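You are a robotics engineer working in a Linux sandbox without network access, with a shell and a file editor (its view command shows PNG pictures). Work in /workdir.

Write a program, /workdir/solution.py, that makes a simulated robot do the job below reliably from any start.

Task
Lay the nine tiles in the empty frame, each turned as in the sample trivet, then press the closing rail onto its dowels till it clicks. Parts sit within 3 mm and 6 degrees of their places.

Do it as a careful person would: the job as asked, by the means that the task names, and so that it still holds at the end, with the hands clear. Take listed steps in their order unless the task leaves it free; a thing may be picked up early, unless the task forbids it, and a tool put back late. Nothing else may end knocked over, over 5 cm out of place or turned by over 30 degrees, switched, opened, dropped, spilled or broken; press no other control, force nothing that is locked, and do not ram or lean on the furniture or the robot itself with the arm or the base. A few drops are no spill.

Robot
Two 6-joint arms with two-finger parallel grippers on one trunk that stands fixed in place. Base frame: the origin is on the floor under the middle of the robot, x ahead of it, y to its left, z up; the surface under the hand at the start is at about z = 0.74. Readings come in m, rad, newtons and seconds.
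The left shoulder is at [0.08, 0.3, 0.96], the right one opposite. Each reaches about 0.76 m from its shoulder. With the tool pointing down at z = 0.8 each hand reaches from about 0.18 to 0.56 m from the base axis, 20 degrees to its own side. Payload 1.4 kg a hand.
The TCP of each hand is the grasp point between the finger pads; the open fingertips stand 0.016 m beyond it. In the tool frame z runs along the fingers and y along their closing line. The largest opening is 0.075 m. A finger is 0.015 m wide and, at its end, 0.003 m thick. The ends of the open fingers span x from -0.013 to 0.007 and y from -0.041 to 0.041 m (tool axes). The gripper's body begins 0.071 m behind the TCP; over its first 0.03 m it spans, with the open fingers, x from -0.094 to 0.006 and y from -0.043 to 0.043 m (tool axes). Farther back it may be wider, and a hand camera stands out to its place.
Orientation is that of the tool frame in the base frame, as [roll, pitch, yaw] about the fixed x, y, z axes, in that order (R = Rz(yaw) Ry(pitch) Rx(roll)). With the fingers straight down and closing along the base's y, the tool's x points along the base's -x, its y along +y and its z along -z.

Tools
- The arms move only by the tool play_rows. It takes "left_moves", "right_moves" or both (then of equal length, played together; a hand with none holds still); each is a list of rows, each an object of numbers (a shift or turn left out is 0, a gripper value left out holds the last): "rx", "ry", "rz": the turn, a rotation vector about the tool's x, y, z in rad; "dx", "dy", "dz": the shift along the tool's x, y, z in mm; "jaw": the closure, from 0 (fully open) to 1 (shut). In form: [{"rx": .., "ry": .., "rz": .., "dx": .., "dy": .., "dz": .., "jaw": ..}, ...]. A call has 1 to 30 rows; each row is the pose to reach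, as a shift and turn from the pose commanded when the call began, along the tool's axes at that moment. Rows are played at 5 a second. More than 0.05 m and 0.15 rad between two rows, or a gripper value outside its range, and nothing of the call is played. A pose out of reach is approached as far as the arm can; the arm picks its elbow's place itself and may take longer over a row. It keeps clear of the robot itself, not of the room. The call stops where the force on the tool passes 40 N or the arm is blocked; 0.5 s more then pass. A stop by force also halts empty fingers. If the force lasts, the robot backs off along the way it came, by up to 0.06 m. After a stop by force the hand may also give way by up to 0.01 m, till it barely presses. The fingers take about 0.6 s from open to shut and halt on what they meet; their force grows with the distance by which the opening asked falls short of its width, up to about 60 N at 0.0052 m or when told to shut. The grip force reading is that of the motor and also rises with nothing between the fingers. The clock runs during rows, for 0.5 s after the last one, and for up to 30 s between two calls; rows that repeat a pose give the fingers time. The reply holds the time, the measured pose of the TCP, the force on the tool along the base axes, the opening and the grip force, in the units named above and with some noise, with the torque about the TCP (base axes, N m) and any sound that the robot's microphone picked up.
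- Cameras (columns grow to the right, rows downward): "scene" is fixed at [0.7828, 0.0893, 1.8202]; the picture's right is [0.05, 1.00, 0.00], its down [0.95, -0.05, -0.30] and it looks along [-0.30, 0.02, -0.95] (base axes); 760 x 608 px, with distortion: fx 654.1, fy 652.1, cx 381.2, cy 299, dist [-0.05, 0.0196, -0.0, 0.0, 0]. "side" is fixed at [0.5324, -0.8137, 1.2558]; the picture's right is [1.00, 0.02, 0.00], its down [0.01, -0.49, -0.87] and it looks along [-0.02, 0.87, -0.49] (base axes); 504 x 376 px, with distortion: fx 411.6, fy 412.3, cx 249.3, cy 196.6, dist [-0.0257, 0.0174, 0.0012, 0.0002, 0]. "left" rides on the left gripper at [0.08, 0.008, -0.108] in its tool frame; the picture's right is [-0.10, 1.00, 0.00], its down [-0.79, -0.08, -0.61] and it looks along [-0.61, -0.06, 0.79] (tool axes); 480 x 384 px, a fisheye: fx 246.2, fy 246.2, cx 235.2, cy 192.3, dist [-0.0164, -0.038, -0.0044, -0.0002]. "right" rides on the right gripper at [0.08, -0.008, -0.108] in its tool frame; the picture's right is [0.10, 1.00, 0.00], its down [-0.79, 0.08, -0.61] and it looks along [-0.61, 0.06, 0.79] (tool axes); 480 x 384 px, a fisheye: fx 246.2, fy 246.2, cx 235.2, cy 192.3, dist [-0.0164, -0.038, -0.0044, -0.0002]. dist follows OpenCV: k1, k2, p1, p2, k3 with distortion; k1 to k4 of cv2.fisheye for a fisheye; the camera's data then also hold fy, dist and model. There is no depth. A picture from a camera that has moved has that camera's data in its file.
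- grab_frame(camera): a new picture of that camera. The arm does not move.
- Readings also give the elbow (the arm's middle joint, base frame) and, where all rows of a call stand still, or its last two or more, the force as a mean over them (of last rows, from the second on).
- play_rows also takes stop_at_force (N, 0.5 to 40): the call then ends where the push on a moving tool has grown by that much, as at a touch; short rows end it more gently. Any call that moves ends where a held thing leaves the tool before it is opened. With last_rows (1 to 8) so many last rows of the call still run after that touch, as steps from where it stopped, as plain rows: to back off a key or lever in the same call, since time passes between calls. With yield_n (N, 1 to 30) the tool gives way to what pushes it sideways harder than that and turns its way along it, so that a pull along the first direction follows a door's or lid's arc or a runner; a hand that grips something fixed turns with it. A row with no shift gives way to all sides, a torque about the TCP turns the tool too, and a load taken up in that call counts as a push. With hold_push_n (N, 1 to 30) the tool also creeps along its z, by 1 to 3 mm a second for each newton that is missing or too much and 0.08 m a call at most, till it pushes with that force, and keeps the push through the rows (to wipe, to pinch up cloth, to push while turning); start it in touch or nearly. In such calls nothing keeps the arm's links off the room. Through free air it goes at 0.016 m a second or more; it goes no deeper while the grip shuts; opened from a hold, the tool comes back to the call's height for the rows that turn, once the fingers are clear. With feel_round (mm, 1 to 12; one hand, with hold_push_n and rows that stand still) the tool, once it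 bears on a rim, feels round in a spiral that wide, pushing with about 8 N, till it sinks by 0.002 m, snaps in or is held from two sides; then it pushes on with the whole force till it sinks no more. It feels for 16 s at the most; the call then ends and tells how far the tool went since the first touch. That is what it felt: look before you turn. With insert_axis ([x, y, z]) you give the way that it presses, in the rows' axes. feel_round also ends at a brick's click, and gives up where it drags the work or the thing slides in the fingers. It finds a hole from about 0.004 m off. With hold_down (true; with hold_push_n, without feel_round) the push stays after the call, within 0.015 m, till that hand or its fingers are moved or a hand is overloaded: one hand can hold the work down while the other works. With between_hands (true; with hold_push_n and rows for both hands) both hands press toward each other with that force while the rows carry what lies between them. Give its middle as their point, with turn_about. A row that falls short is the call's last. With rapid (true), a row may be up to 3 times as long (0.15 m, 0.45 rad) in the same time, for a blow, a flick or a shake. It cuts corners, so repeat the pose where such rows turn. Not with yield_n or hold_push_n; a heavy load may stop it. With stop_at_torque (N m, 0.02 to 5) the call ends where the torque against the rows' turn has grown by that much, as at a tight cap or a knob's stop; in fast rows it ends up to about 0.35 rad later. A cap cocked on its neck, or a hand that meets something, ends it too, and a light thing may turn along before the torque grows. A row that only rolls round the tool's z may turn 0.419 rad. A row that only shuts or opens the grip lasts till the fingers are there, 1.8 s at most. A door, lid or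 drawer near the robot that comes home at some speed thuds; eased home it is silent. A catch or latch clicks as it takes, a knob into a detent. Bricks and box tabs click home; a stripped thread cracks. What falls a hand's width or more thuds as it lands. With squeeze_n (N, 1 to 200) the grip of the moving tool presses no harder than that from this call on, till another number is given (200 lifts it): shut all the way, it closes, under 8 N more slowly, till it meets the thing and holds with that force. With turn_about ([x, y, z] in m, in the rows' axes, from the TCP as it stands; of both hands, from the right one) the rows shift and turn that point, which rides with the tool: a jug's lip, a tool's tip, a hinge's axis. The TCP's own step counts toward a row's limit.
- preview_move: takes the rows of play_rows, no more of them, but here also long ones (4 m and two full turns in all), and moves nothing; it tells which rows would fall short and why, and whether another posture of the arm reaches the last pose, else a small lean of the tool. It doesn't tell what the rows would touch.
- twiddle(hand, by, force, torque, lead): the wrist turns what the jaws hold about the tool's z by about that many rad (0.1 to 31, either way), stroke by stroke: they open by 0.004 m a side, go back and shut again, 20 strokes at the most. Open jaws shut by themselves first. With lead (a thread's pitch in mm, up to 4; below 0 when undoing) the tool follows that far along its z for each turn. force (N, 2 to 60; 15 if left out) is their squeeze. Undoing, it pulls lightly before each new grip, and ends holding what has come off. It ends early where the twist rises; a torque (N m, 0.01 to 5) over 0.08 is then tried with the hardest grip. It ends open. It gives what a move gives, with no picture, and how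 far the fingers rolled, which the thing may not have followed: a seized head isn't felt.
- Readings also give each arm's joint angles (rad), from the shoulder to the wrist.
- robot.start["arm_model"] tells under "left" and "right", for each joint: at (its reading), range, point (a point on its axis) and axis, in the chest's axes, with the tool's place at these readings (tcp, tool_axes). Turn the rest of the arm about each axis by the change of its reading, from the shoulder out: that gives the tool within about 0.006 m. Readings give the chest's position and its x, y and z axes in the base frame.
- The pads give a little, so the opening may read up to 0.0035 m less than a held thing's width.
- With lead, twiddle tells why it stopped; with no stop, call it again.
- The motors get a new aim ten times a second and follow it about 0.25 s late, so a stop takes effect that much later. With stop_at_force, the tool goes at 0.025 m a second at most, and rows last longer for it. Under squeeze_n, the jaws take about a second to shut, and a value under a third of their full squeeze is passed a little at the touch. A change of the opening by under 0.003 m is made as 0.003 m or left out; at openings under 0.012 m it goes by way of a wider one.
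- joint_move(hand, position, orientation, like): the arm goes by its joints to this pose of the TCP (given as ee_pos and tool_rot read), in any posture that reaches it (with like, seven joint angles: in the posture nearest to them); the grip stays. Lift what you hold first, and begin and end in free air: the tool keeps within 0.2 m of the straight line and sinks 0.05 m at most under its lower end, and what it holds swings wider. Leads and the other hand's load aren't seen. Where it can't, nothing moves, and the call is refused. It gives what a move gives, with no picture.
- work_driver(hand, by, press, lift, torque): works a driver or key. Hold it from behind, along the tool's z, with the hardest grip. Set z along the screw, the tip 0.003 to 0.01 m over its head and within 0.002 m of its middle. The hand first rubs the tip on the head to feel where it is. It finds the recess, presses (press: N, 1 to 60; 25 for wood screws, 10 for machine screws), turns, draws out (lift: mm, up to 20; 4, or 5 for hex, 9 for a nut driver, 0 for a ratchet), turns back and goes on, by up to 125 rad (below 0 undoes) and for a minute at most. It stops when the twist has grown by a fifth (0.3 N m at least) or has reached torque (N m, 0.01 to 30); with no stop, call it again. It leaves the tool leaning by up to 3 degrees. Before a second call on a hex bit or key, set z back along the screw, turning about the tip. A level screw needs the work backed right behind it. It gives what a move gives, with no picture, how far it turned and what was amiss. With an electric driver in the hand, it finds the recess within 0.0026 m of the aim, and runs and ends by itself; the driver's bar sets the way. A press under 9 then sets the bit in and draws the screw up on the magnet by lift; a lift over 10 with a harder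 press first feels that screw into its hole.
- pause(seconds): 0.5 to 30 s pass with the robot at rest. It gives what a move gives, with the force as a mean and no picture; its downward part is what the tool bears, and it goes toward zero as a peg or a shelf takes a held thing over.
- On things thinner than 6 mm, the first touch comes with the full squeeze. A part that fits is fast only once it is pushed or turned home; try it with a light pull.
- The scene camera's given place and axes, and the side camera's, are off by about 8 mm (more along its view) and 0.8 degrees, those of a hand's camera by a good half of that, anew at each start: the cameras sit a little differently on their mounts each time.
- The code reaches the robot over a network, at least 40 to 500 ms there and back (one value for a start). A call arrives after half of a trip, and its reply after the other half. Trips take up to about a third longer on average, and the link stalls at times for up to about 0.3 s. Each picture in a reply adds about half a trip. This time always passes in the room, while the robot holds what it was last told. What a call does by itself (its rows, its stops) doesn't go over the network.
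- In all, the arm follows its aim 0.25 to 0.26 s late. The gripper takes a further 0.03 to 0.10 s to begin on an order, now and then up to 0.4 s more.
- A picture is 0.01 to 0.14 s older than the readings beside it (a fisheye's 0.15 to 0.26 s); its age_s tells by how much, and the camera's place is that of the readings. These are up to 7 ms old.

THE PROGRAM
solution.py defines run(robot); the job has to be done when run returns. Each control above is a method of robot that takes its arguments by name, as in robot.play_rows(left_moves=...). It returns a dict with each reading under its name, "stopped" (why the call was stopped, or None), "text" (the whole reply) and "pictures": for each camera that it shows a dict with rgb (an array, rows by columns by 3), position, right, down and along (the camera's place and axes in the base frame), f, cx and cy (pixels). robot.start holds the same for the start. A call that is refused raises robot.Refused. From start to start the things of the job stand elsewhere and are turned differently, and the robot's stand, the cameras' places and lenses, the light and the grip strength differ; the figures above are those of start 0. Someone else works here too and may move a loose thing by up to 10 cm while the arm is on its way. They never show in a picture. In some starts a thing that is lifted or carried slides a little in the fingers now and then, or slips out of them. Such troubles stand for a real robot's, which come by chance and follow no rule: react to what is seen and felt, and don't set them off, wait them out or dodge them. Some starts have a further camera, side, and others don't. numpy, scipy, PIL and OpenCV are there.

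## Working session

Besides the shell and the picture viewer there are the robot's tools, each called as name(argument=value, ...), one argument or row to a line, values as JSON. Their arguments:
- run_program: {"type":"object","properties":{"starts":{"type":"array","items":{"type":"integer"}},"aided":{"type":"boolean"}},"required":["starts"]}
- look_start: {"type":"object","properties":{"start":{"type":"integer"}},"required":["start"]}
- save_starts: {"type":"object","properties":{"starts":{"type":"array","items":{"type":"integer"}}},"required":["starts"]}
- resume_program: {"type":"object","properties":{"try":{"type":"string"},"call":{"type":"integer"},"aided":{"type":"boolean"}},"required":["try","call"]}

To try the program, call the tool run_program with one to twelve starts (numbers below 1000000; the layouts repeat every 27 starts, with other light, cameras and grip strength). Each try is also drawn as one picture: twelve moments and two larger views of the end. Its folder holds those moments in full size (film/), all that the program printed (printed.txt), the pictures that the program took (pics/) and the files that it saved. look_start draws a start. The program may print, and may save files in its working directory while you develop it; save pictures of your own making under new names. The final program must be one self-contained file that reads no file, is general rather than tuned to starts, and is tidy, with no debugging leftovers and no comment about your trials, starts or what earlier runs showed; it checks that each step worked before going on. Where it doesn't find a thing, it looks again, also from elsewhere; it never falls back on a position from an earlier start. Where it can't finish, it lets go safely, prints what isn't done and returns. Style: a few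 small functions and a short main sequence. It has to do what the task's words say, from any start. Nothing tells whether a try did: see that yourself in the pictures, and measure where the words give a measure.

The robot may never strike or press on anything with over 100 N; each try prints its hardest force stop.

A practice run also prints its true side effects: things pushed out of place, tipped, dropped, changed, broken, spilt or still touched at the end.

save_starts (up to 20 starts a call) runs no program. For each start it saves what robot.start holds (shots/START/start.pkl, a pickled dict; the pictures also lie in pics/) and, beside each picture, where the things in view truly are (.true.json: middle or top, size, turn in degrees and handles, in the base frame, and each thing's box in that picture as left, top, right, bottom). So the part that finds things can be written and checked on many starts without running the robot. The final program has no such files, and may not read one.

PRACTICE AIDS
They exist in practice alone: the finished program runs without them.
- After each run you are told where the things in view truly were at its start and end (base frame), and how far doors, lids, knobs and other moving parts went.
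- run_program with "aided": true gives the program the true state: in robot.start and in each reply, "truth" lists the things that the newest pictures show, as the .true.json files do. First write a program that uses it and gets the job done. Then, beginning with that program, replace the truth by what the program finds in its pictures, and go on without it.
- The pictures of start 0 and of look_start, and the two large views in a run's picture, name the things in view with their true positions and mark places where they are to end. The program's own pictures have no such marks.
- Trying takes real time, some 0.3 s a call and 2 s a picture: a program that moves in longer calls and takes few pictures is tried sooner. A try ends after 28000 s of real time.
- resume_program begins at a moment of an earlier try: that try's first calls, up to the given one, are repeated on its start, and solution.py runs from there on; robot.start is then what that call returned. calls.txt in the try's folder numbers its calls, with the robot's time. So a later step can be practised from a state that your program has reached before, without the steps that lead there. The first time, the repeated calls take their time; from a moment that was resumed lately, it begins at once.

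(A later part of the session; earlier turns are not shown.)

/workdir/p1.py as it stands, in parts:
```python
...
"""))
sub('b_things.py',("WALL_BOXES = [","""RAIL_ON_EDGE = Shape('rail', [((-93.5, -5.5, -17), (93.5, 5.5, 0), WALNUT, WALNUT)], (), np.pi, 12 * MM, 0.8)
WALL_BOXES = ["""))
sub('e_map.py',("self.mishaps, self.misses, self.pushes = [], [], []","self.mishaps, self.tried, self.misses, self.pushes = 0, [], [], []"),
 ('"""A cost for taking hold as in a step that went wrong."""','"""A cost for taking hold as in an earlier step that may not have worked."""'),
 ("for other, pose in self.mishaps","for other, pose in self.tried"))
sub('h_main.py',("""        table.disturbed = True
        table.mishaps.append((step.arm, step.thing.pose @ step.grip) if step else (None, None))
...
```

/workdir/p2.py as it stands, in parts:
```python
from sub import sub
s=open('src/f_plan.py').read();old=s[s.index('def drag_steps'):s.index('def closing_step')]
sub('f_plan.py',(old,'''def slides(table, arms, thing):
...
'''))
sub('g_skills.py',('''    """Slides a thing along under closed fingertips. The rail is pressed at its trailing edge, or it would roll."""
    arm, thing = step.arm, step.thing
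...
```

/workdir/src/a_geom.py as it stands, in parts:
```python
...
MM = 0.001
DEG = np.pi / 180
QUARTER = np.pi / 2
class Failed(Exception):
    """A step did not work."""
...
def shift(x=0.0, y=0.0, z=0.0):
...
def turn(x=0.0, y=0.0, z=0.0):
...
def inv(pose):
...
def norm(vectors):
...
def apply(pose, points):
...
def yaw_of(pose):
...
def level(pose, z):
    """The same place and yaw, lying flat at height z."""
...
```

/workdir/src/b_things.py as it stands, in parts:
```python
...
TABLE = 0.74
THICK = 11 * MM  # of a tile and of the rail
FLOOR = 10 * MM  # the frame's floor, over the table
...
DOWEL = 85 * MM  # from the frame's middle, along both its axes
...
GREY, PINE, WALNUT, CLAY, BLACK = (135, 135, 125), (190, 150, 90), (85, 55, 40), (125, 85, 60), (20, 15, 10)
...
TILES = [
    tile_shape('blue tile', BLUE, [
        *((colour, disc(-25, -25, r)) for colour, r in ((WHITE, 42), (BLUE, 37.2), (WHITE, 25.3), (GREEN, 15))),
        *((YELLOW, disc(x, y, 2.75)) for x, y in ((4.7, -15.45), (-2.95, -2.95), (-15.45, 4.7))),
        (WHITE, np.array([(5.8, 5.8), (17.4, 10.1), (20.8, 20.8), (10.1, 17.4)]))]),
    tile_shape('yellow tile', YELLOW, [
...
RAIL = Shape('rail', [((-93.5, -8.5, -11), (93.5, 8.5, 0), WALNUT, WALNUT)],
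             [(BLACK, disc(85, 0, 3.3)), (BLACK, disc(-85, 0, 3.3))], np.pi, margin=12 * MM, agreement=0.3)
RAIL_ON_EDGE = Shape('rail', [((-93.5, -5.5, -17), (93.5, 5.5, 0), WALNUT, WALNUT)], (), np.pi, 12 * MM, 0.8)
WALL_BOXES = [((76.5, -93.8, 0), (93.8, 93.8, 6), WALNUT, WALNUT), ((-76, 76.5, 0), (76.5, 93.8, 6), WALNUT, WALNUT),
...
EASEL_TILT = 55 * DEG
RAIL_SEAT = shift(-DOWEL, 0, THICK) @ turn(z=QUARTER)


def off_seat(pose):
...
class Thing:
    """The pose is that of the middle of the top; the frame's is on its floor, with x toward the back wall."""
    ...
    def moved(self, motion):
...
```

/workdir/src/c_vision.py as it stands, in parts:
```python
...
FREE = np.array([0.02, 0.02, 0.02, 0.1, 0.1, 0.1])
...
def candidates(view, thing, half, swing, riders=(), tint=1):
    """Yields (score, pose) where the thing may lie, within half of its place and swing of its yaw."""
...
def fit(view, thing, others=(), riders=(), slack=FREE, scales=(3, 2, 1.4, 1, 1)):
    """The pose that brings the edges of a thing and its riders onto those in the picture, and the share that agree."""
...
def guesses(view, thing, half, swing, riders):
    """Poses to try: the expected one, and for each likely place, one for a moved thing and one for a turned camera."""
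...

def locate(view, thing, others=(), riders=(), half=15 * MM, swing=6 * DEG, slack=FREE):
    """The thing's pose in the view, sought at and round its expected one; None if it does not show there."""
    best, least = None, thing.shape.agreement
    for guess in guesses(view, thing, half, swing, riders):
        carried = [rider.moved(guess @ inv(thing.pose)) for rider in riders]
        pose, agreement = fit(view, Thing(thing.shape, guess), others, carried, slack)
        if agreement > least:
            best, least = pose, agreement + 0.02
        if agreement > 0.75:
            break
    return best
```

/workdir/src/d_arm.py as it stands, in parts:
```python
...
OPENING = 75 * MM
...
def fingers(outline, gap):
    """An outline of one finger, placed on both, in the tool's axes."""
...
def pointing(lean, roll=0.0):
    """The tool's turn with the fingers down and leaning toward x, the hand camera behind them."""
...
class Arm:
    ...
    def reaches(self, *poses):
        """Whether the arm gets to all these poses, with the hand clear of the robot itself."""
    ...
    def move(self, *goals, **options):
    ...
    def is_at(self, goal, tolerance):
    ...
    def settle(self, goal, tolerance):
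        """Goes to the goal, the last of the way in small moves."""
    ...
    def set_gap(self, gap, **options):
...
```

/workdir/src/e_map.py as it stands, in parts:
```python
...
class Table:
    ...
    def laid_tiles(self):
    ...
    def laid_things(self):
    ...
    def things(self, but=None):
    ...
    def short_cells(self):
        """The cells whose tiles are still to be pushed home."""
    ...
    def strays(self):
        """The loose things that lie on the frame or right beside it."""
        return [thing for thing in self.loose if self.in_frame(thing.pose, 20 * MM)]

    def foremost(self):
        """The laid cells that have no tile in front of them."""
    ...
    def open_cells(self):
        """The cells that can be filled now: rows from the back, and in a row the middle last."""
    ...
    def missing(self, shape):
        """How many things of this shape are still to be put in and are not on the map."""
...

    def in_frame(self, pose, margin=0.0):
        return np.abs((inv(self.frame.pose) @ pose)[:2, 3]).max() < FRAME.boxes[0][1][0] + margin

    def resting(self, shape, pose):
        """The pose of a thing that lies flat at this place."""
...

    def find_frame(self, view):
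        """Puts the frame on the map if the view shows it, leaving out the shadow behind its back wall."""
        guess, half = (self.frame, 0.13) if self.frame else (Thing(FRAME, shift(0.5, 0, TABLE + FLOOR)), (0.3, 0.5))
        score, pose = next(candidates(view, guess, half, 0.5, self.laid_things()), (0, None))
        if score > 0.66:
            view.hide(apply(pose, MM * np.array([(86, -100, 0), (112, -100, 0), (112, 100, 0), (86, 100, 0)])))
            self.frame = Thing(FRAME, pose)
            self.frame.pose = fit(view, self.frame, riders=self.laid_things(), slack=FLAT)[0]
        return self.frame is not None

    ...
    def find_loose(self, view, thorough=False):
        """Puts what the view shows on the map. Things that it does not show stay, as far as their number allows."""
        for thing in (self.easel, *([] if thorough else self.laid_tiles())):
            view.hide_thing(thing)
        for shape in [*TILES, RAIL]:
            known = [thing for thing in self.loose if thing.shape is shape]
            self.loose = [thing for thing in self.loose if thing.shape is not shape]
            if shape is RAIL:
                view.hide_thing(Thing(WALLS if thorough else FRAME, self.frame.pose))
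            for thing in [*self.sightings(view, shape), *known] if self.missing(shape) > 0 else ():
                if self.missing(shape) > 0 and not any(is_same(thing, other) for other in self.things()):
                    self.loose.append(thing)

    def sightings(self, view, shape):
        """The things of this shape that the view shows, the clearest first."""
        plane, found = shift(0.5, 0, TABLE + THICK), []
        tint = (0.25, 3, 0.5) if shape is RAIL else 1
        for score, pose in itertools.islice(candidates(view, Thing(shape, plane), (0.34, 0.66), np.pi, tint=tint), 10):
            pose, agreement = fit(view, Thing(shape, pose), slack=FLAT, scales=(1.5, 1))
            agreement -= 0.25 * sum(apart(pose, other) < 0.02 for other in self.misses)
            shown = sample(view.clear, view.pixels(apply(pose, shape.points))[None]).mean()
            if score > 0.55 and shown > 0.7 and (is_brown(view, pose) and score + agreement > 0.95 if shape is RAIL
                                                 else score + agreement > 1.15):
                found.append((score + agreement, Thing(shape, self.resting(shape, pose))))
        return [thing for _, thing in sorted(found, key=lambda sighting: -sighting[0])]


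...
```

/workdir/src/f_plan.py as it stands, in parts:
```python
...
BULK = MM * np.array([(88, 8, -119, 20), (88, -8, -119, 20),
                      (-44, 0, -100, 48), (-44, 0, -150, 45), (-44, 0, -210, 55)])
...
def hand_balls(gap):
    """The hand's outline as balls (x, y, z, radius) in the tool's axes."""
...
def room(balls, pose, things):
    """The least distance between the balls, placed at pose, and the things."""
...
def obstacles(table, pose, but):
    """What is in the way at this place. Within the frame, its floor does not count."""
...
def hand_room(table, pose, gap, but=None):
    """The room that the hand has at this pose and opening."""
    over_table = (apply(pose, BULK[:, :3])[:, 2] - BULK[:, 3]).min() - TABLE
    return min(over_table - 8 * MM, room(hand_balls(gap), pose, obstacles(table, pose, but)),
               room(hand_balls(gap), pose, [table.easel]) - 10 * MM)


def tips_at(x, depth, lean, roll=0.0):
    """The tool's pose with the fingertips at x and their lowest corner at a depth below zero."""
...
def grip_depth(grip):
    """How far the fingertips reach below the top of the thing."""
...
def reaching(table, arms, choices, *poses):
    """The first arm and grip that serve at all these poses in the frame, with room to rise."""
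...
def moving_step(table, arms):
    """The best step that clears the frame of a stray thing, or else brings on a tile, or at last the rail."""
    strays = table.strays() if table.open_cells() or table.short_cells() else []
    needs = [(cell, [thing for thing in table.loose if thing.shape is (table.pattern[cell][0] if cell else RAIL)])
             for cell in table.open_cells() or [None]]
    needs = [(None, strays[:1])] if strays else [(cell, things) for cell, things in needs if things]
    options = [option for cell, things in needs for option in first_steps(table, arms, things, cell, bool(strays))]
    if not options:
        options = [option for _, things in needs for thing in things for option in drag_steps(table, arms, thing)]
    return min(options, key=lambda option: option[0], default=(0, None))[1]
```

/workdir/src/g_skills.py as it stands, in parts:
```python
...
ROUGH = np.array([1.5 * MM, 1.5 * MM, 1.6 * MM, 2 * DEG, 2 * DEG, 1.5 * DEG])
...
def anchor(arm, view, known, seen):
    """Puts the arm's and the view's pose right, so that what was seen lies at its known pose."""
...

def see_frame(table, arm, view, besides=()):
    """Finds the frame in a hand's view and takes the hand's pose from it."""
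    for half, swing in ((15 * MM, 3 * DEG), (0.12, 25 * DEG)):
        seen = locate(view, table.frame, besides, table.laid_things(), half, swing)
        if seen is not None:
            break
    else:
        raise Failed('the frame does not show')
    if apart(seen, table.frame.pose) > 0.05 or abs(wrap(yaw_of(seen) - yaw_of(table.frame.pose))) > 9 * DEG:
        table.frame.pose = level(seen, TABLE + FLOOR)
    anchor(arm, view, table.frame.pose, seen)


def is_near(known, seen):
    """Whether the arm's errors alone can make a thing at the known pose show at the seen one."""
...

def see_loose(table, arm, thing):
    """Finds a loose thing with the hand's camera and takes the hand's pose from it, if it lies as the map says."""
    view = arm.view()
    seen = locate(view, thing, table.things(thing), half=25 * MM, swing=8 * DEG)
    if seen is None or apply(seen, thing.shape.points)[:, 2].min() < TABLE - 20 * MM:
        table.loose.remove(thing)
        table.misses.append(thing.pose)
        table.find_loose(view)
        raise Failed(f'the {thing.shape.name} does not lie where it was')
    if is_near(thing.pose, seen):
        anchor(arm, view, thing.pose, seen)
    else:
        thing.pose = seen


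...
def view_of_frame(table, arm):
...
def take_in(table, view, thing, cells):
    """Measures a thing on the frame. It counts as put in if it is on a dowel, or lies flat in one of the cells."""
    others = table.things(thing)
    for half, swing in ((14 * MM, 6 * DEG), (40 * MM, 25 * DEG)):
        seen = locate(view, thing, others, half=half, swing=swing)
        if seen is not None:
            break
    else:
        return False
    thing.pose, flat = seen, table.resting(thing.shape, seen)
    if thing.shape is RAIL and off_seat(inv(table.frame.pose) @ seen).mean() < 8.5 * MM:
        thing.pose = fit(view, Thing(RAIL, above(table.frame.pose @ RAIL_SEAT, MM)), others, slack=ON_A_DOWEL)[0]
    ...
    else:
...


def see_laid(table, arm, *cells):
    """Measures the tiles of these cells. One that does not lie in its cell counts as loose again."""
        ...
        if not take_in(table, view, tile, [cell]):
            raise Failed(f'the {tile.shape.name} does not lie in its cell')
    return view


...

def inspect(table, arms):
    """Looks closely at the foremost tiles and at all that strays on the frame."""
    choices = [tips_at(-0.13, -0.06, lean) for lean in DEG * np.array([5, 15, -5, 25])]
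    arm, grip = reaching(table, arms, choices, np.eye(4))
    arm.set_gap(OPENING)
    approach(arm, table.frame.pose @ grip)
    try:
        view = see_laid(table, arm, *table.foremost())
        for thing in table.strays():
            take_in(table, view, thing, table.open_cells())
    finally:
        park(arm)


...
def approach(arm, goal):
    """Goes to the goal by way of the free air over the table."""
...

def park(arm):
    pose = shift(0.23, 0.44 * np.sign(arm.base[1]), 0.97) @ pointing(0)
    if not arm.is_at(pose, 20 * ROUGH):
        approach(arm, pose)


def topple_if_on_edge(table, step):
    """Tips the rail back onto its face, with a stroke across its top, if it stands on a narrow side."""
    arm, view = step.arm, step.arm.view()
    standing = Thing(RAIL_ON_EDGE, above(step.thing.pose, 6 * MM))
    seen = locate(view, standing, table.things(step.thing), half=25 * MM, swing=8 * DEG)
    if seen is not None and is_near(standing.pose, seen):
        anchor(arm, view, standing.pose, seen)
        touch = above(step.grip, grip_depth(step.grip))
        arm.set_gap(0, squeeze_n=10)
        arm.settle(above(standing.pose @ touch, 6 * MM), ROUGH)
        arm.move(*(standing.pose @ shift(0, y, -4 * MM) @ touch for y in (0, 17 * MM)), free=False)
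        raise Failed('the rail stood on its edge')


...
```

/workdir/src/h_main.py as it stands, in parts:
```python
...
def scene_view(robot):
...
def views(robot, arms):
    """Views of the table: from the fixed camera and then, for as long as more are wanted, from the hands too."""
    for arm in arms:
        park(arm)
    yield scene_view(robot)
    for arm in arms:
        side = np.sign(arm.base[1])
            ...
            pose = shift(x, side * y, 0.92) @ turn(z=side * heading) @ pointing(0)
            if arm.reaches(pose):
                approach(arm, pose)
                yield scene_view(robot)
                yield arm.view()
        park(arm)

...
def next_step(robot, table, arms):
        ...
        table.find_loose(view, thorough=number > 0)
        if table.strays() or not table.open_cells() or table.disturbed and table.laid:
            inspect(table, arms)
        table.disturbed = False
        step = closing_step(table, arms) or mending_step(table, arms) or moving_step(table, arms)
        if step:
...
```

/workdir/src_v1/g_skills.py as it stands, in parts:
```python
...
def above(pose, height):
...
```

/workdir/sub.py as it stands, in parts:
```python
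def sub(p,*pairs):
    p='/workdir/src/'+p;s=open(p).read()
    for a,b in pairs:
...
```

```bash
cd /workdir; cat > /tmp/e2.py <<'E'
import sys; sys.path.insert(0,'/workdir')
from sub import sub
s=open('/workdir/src/c_vision.py').read()
i=s.index('def locate(')
s=s[:i]+'''def fits(view, thing, others=(), riders=(), half=15 * MM, swing=6 * DEG, slack=FREE):
    """Yields the fits of a thing at and round its expected pose."""
    for guess in guesses(view, thing, half, swing, riders):
        carried = [rider.moved(guess @ inv(thing.pose)) for rider in riders]
        yield fit(view, Thing(thing.shape, guess), others, carried, slack)


def best_of(found, least):
    """The pose of the best of these fits, or None if none agrees by more than least. A good one ends the search."""
    best = None
    for pose, agreement in found:
        if agreement > least:
            best, least = pose, agreement + 0.02
        if agreement > 0.75:
            break
    return best


def locate(view, thing, *scene, **search):
    """The thing's pose in the view; None if it does not show near its expected one."""
    return best_of(fits(view, thing, *scene, **search), thing.shape.agreement)
'''
open('/workdir/src/c_vision.py','w').write(s)
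sub('b_things.py',
("""[((-93.5, -5.5, -17), (93.5, 5.5, 0), WALNUT, WALNUT)], (), np.pi, 12 * MM, 0.8)""","""[((-93.5, -5.5, -17), (93.5, 5.5, 0), WALNUT, WALNUT)], (), np.pi, 12 * MM)"""),
("""RAIL_SEAT = shift(-DOWEL, 0, THICK) @ turn(z=QUARTER)
""","""RAIL_SEAT = shift(-DOWEL, 0, THICK) @ turn(z=QUARTER)
LEANING = shift(110 * MM, 0, 12 * MM) @ turn(y=28 * DEG)  # a tile that leans on the frame's side
"""))
sub('e_map.py',
("self.in_frame(thing.pose, 20 * MM)]","self.in_frame(thing.pose, 26 * MM)]"),
('''    def in_frame(self, pose, margin=0.0):
''','''    def is_clear(self):
        """Whether all loose things are known to lie away from the frame."""
        return not self.strays() and all(self.missing(shape) <= 0 for shape in (*TILES, RAIL))

    def in_frame(self, pose, margin=0.0):
'''),
('''    def find_frame(self, view):
''','''    def ways_to_lie(self, pose):
        """The poses that a thing may have at about this one: near the frame, it may also lie or lean on it."""
        if not self.in_frame(pose, 40 * MM):
            return [pose]
        x, y = (inv(self.frame.pose) @ pose)[:2, 3]
        side = self.frame.pose @ turn(z=QUARTER * round(np.arctan2(y, x) / QUARTER))
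        own = inv(side) @ pose
        return [pose, level(pose, TABLE + FLOOR + 2 * THICK), side @ LEANING @ shift(y=own[1, 3]) @ turn(z=yaw_of(own))]

    def find_frame(self, view):
'''),
("""            for thing in [*self.sightings(view, shape), *known] if self.missing(shape) > 0 else ():
""","""            for thing in [*self.sightings(view, shape, thorough), *known] if self.missing(shape) > 0 else ():
"""),
('''    def sightings(self, view, shape):
        """The things of this shape that the view shows, the clearest first."""
        plane, found = shift(0.5, 0, TABLE + THICK), []
        tint = (0.25, 3, 0.5) if shape is RAIL else 1
        for score, pose in itertools.islice(candidates(view, Thing(shape, plane), (0.34, 0.66), np.pi, tint=tint), 10):
''','''    def sightings(self, view, shape, thorough):
        """The things of this shape that the view shows, the clearest first; if thorough, also tiles that lean."""
        areas, found = [(shift(0.5, 0, TABLE + THICK), (0.34, 0.66))], []
        if thorough and shape is not RAIL:
            areas += [(self.frame.pose @ turn(z=side * QUARTER) @ LEANING, (0.02, 0.11)) for side in range(4)]
        tint = (0.25, 3, 0.5) if shape is RAIL else 1
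        searches = (candidates(view, Thing(shape, plane), half, np.pi, tint=tint) for plane, half in areas)
        for score, pose in (best for search in searches for best in itertools.islice(search, 10)):
'''),
)
sub('f_plan.py',
('''    """The room that the hand has at this pose and opening."""
    over_table = (apply(pose, BULK[:, :3])[:, 2] - BULK[:, 3]).min() - TABLE
    return min(over_table - 8 * MM, room(hand_balls(gap), pose, obstacles(table, pose, but)),
               room(hand_balls(gap), pose, [table.easel]) - 10 * MM)
''','''    """The room that the hand has at this pose and opening. Only the fingertips may come close to the ground."""
    balls = hand_balls(gap)
    heights = apply(pose, balls[:, :3])[:, 2] - balls[:, 3] - TABLE
    if heights.min() < FLOOR * table.in_frame(pose) + 1 * MM:
        return 0.0
    return min(heights[-len(BULK):].min() - 8 * MM, room(balls, pose, obstacles(table, pose, but)),
               room(balls, pose, [table.easel]) - 10 * MM)
'''),
('''    strays = table.strays() if table.open_cells() or table.short_cells() else []
''','''    strays = table.strays()
'''),
)
sub('g_skills.py',
("""        seen = locate(view, table.frame, besides, table.laid_things(), half, swing)
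""","""        seen = locate(view, table.frame, (), table.laid_things(), half=half, swing=swing)
"""),
("def see_frame(table, arm, view, besides=()):","def see_frame(table, arm, view):"),
('''def see_loose(table, arm, thing):
''','''def seek(table, view, thing, half, swing):
    """A loose thing's pose in a hand's view, or None. It can be neither under the table nor where a laid tile is."""
    def is_possible(pose):
        return (apply(pose, thing.shape.points)[:, 2].min() > TABLE - 20 * MM
                and all(norm(pose[:3, 3] - tile.pose[:3, 3]) > 6 * MM for tile in table.laid_tiles()))

    found = (one for guess in table.ways_to_lie(thing.pose)
             for one in fits(view, Thing(thing.shape, guess), table.things(thing), half=half, swing=swing))
    return best_of((one for one in found if is_possible(one[0])), thing.shape.agreement)


def see_loose(table, arm, thing):
'''),
('''    seen = locate(view, thing, table.things(thing), half=25 * MM, swing=8 * DEG)
    if seen is None or apply(seen, thing.shape.points)[:, 2].min() < TABLE - 20 * MM:
''','''    seen = seek(table, view, thing, 25 * MM, 8 * DEG)
    if seen is None:
'''),
('''        seen = locate(view, thing, others, half=half, swing=swing)
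''','''        seen = seek(table, view, thing, half, swing)
'''),
('''def inspect(table, arms):
    """Looks closely at the foremost tiles and at all that strays on the frame."""
    choices = [tips_at(-0.13, -0.06, lean) for lean in DEG * np.array([5, 15, -5, 25])]
    arm, grip = reaching(table, arms, choices, np.eye(4))
    arm.set_gap(OPENING)
    approach(arm, table.frame.pose @ grip)
    try:
        view = see_laid(table, arm, *table.foremost())
        for thing in table.strays():
            take_in(table, view, thing, table.open_cells())
    finally:
        park(arm)
''','''def face_frame(table, arms, y=0.0):
    """Brings a hand in front of the frame, so that its camera looks in at y between the fingers. Gives that arm."""
    choices = [tips_at(-0.13, -0.06, lean) for lean in DEG * np.array([5, 15, -5, 25])]
    arm, grip = reaching(table, arms, choices, shift(y=y))
    park(*(other for other in arms if other is not arm))
    arm.set_gap(OPENING)
    approach(arm, table.frame.pose @ shift(y=y) @ grip)
    return arm


def inspect(table, arms):
    """Looks closely at all that strays on the frame and, once nothing can cover them, at the foremost tiles."""
    for thing in table.strays():
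        arm = face_frame(table, arms, 0.8 * (inv(table.frame.pose) @ thing.pose)[1, 3])
        take_in(table, view_of_frame(table, arm), thing, table.open_cells())
    if table.is_clear() and (table.disturbed or not table.open_cells()):
        if table.laid:
            see_laid(table, face_frame(table, arms), *table.foremost())
        table.disturbed = False
'''),
('''            raise Failed(f'the {tile.shape.name} does not lie in its cell')
    return view
''','''            raise Failed(f'the {tile.shape.name} does not lie in its cell')
'''),
('''def park(arm):
    pose = shift(0.23, 0.44 * np.sign(arm.base[1]), 0.97) @ pointing(0)
    if not arm.is_at(pose, 20 * ROUGH):
        approach(arm, pose)
''','''def park(*arms):
    for arm in arms:
        pose = shift(0.23, 0.44 * np.sign(arm.base[1]), 0.97) @ pointing(0)
        if not arm.is_at(pose, 20 * ROUGH):
            approach(arm, pose)
'''),
('''    """Tips the rail back onto its face, with a stroke across its top, if it stands on a narrow side."""
    arm, view = step.arm, step.arm.view()
    standing = Thing(RAIL_ON_EDGE, above(step.thing.pose, 6 * MM))
    seen = locate(view, standing, table.things(step.thing), half=25 * MM, swing=8 * DEG)
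    if seen is not None and is_near(standing.pose, seen):
        anchor(arm, view, standing.pose, seen)
        touch = above(step.grip, grip_depth(step.grip))
        arm.set_gap(0, squeeze_n=10)
        arm.settle(above(standing.pose @ touch, 6 * MM), ROUGH)
        arm.move(*(standing.pose @ shift(0, y, -4 * MM) @ touch for y in (0, 17 * MM)), free=False)
        raise Failed('the rail stood on its edge')
''','''    """Tips the rail back onto its face, with a stroke away from the frame, if it stands on a narrow side."""
    arm, view, pose = step.arm, step.arm.view(), table.resting(RAIL_ON_EDGE, step.thing.pose)
    lying, standing = (fits(view, thing, table.things(step.thing), half=25 * MM, swing=8 * DEG)
                       for thing in (step.thing, Thing(RAIL_ON_EDGE, pose)))
    seen = best_of((one for one in standing if is_near(pose, one[0])), max(0.5, *(one[1] for one in lying)))
    if seen is not None:
        anchor(arm, view, pose, seen)
        touch, away = above(step.grip, grip_depth(step.grip)), -np.sign((inv(pose) @ table.frame.pose)[1, 3])
        arm.set_gap(0, squeeze_n=10)
        arm.settle(above(pose @ touch, 6 * MM), ROUGH)
        arm.move(*(pose @ shift(0, away * y, -4 * MM) @ touch for y in (0, 17 * MM)), free=False)
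        raise Failed('the rail stood on its edge')
'''),
)
sub('h_main.py',
('''    for arm in arms:
        park(arm)
    yield scene_view(robot)
''','''    park(*arms)
    yield scene_view(robot)
'''),
('''    for arm in arms:
        park(arm)
    for arm in arms:
        calibrate''','''    park(*arms)
    for arm in arms:
        calibrate'''),
('''        if table.strays() or not table.open_cells() or table.disturbed and table.laid:
            inspect(table, arms)
        table.disturbed = False
''','''        inspect(table, arms)
'''),
('''        for arm in arms:
            if arm is not step.arm:
                park(arm)
        step.skill''','''        park(*(arm for arm in arms if arm is not step.arm))
        step.skill'''),
('''            if arm.reaches(pose):
                approach(arm, pose)
''','''            if arm.reaches(pose):
                park(*(other for other in arms if other is not arm))
                approach(arm, pose)
'''),
)
E
python3 /tmp/e2.py; grep -n "topple_if_on_edge" -A14 src/g_skills.py | head -16; sed -n '/^def views/,/^def calibrate/p;/^def next_step/,/^def let_go/p' src/h_main.py
```

```text
177:def topple_if_on_edge(table, step):
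178-    """Tips the rail back onto its face, with a stroke away from the frame, if it stands on a narrow side."""
179-    arm, view, pose = step.arm, step.arm.view(), table.resting(RAIL_ON_EDGE, step.thing.pose)
180-    lying, standing = (fits(view, thing, table.things(step.thing), half=25 * MM, swing=8 * DEG)
181-                       for thing in (step.thing, Thing(RAIL_ON_EDGE, pose)))
182-    seen = best_of((one for one in standing if is_near(pose, one[0])), max(0.5, *(one[1] for one in lying)))
183-    if seen is not None:
184-        anchor(arm, view, pose, seen)
185-        touch, away = above(step.grip, grip_depth(step.grip)), -np.sign((inv(pose) @ table.frame.pose)[1, 3])
186-        arm.set_gap(0, squeeze_n=10)
187-        arm.settle(above(pose @ touch, 6 * MM), ROUGH)
188-        arm.move(*(pose @ shift(0, away * y, -4 * MM) @ touch for y in (0, 17 * MM)), free=False)
189-        raise Failed('the rail stood on its edge')
190-
191-
--
def views(robot, arms):
    """Views of the table: from the fixed camera and then, for as long as more are wanted, from the hands too."""
    park(*arms)
    yield scene_view(robot)
    for arm in arms:
        side = np.sign(arm.base[1])
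        for x, y, heading in LOOKOUTS:
            pose = shift(x, side * y, 0.92) @ turn(z=side * heading) @ pointing(0)
            if arm.reaches(pose):
                park(*(other for other in arms if other is not arm))
                approach(arm, pose)
                yield scene_view(robot)
                yield arm.view()
        park(arm)


def calibrate(table, arm):
def next_step(robot, table, arms):
    """What is to do next. Before anything is fetched, the table is looked over anew."""
    step = None if table.disturbed else closing_step(table, arms) or mending_step(table, arms)
    for number, view in enumerate(() if step else views(robot, arms)):
        table.find_frame(view)
        table.find_loose(view, thorough=number > 0)
        inspect(table, arms)
        step = closing_step(table, arms) or mending_step(table, arms) or moving_step(table, arms)
        if step:
            break
    return step


def let_go(table, arm):
```

```bash
cd /workdir && ls && wc -l src/*.py && cat src/h_main.py
```

```text
O.pkl
an1.py
build.sh
dev_shapes.py
e1.py
e2.py
exp_base.py
g.pkl
geo.pkl
keys.py
kin.py
lay.py
lib.py
m.py
mkres.py
modes.py
mont.py
p1.py
p2.py
pics
railset.pkl
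runs
shots
solution.py
src
src_v1
src_v2
src_v3
src_v4
src_v5
src_v6
start0
sub.py
t1.py
t10.py
t11.py
t12.py
t13.py
t14.py
t15.py
t16.py
t17.py
t18.py
t19.py
t2.py
t20.py
t21.py
t22.py
t23.py
t24.py
t25.py
t26.py
t27.py
t28.py
t29.py
t3.py
t30.py
t31.py
t32.py
t33.py
t34.py
t35.py
t36.py
t37.py
t38.py
t4.py
t5.py
t6.py
t7.py
t8.py
t9.py
u1.py
u2.py
u3.py
v
vis0.py
x1.py
x2.py
x3.py
x4.py
  102 src/a_geom.py
  107 src/b_things.py
  258 src/c_vision.py
  264 src/d_arm.py
  174 src/e_map.py
  248 src/f_plan.py
  421 src/g_skills.py
  124 src/h_main.py
   79 src/z_dev.py
 1777 total


# ---------------------------------------------------------------- the job

LOOKOUTS = [(0.34, 0.3, 0), (0.3, 0.3, 60 * DEG), (0.28, 0.2, -60 * DEG), (0.36, 0.08, -10 * DEG)]  # x, y, heading
FRAME_VIEWS = [(-0.5, 0.45, 0.12), (-1.4, 0.2, 0.14), (0, 0.4, 0.18), (-1, 0.5, 0.1)]  # heading, lean, distance
MOST_STEPS, MOST_MISHAPS = 90, 16


def scene_view(robot):
    picture = robot.grab_frame(camera='scene')['pictures']['scene']
    return View(picture, camera_pose(picture))


def views(robot, arms):
    """Views of the table: from the fixed camera and then, for as long as more are wanted, from the hands too."""
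    park(*arms)
    yield scene_view(robot)
    for arm in arms:
        side = np.sign(arm.base[1])
        for x, y, heading in LOOKOUTS:
            pose = shift(x, side * y, 0.92) @ turn(z=side * heading) @ pointing(0)
            if arm.reaches(pose):
                park(*(other for other in arms if other is not arm))
                approach(arm, pose)
                yield scene_view(robot)
                yield arm.view()
        park(arm)


def calibrate(table, arm):
    """Measures how the camera sits on the hand, and lets the arm learn its errors from views of the frame."""
    toward, good_views = arm.bearing(table.frame.pose), 0
    arm.set_gap(OPENING)
    for number, (heading, lean, back) in enumerate(FRAME_VIEWS):
        pose = level(table.frame.pose, 0.85) @ turn(z=toward) @ shift(-back) @ turn(z=heading * toward) @ pointing(lean)
        for _ in range(8):
            if not arm.reaches(pose):
                pose = shift(-0.02 * np.cos(toward), -0.02 * np.sin(toward)) @ pose
        with suppress(Failed):
            approach(arm, pose)
            arm.measure_mount()
            if arm.contrast > 0.6 or number > 1:
                view_of_frame(table, arm)
                good_views += 1
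        if good_views == 2:
            break
    park(arm)


def get_ready(robot, table, arms):
    """Finds the frame, reads the sample and calibrates the arms."""
    for arm in arms:
        arm.jump(arm.joints)
    if not any(table.find_frame(view) and table.find_sample(view) for view in views(robot, arms)):
        raise Failed('the frame or the sample does not show')
    park(*arms)
    for arm in arms:
        calibrate(table, arm)


def next_step(robot, table, arms):
    """What is to do next. Before anything is fetched, the table is looked over anew."""
    step = None if table.disturbed else closing_step(table, arms) or mending_step(table, arms)
    for number, view in enumerate(() if step else views(robot, arms)):
        table.find_frame(view)
        table.find_loose(view, thorough=number > 0)
        inspect(table, arms)
        step = closing_step(table, arms) or mending_step(table, arms) or moving_step(table, arms)
        if step:
            break
    return step


def let_go(table, arm):
    """Sets down what the hand still holds, notes where a thing that it lost may lie, and takes the hand away."""
    step = arm.load
    if step:
        step.thing.pose = table.resting(step.thing.shape, arm.pose @ inv(step.grip))
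        with suppress(Failed):
            arm.move(above(arm.pose, max(0, TABLE + 0.07 - arm.pose[2, 3])))
            if arm.gap > width_of(step.thing.shape) - 5 * MM:
                spots = sorted(free_spots(table, step.thing), key=lambda spot: apart(spot, arm.pose))
                spots = [spot for spot in spots if arm.reaches(spot @ step.grip, above(spot @ step.grip, LIFT))]
                put_down(table, replace(step, goal=(spots or [step.thing.pose])[0]))
    arm.load = None
    with suppress(Failed):
        arm.set_gap(min(OPENING, arm.gap + 8 * MM))
        park(arm)
        arm.jump(arm.joints)


def do_next_step(robot, table, arms):
    """Does one step. After a mishap the hands are cleared, so that the next step can start afresh."""
    step = None
    try:
        step = next_step(robot, table, arms)
        if step is None:
            raise Failed('nothing that is needed is in sight and in reach')
        park(*(arm for arm in arms if arm is not step.arm))
        step.skill(table, step)
    except Failed as mishap:
        print(f'Trying again: {mishap}.')
        table.disturbed, table.mishaps = True, table.mishaps + 1
        if step:
            table.tried.append((step.arm, step.thing.pose @ step.grip))
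        for arm in arms:
            let_go(table, arm)


def run(robot):
    arms, table = [Arm(robot, name) for name in ('right', 'left')], Table()
    try:
        get_ready(robot, table, arms)
        for _ in range(MOST_STEPS):
            if table.clicked or table.mishaps >= MOST_MISHAPS:
                break
            do_next_step(robot, table, arms)
    except Failed as reason:
        print(f'Stopping: {reason}.')
    for arm in arms:
        let_go(table, arm)
    if not table.closed:
        print(f'Not done: the rail is not seen to be home; {len(table.laid)} of the {len(CELLS)} tiles are laid.')
```

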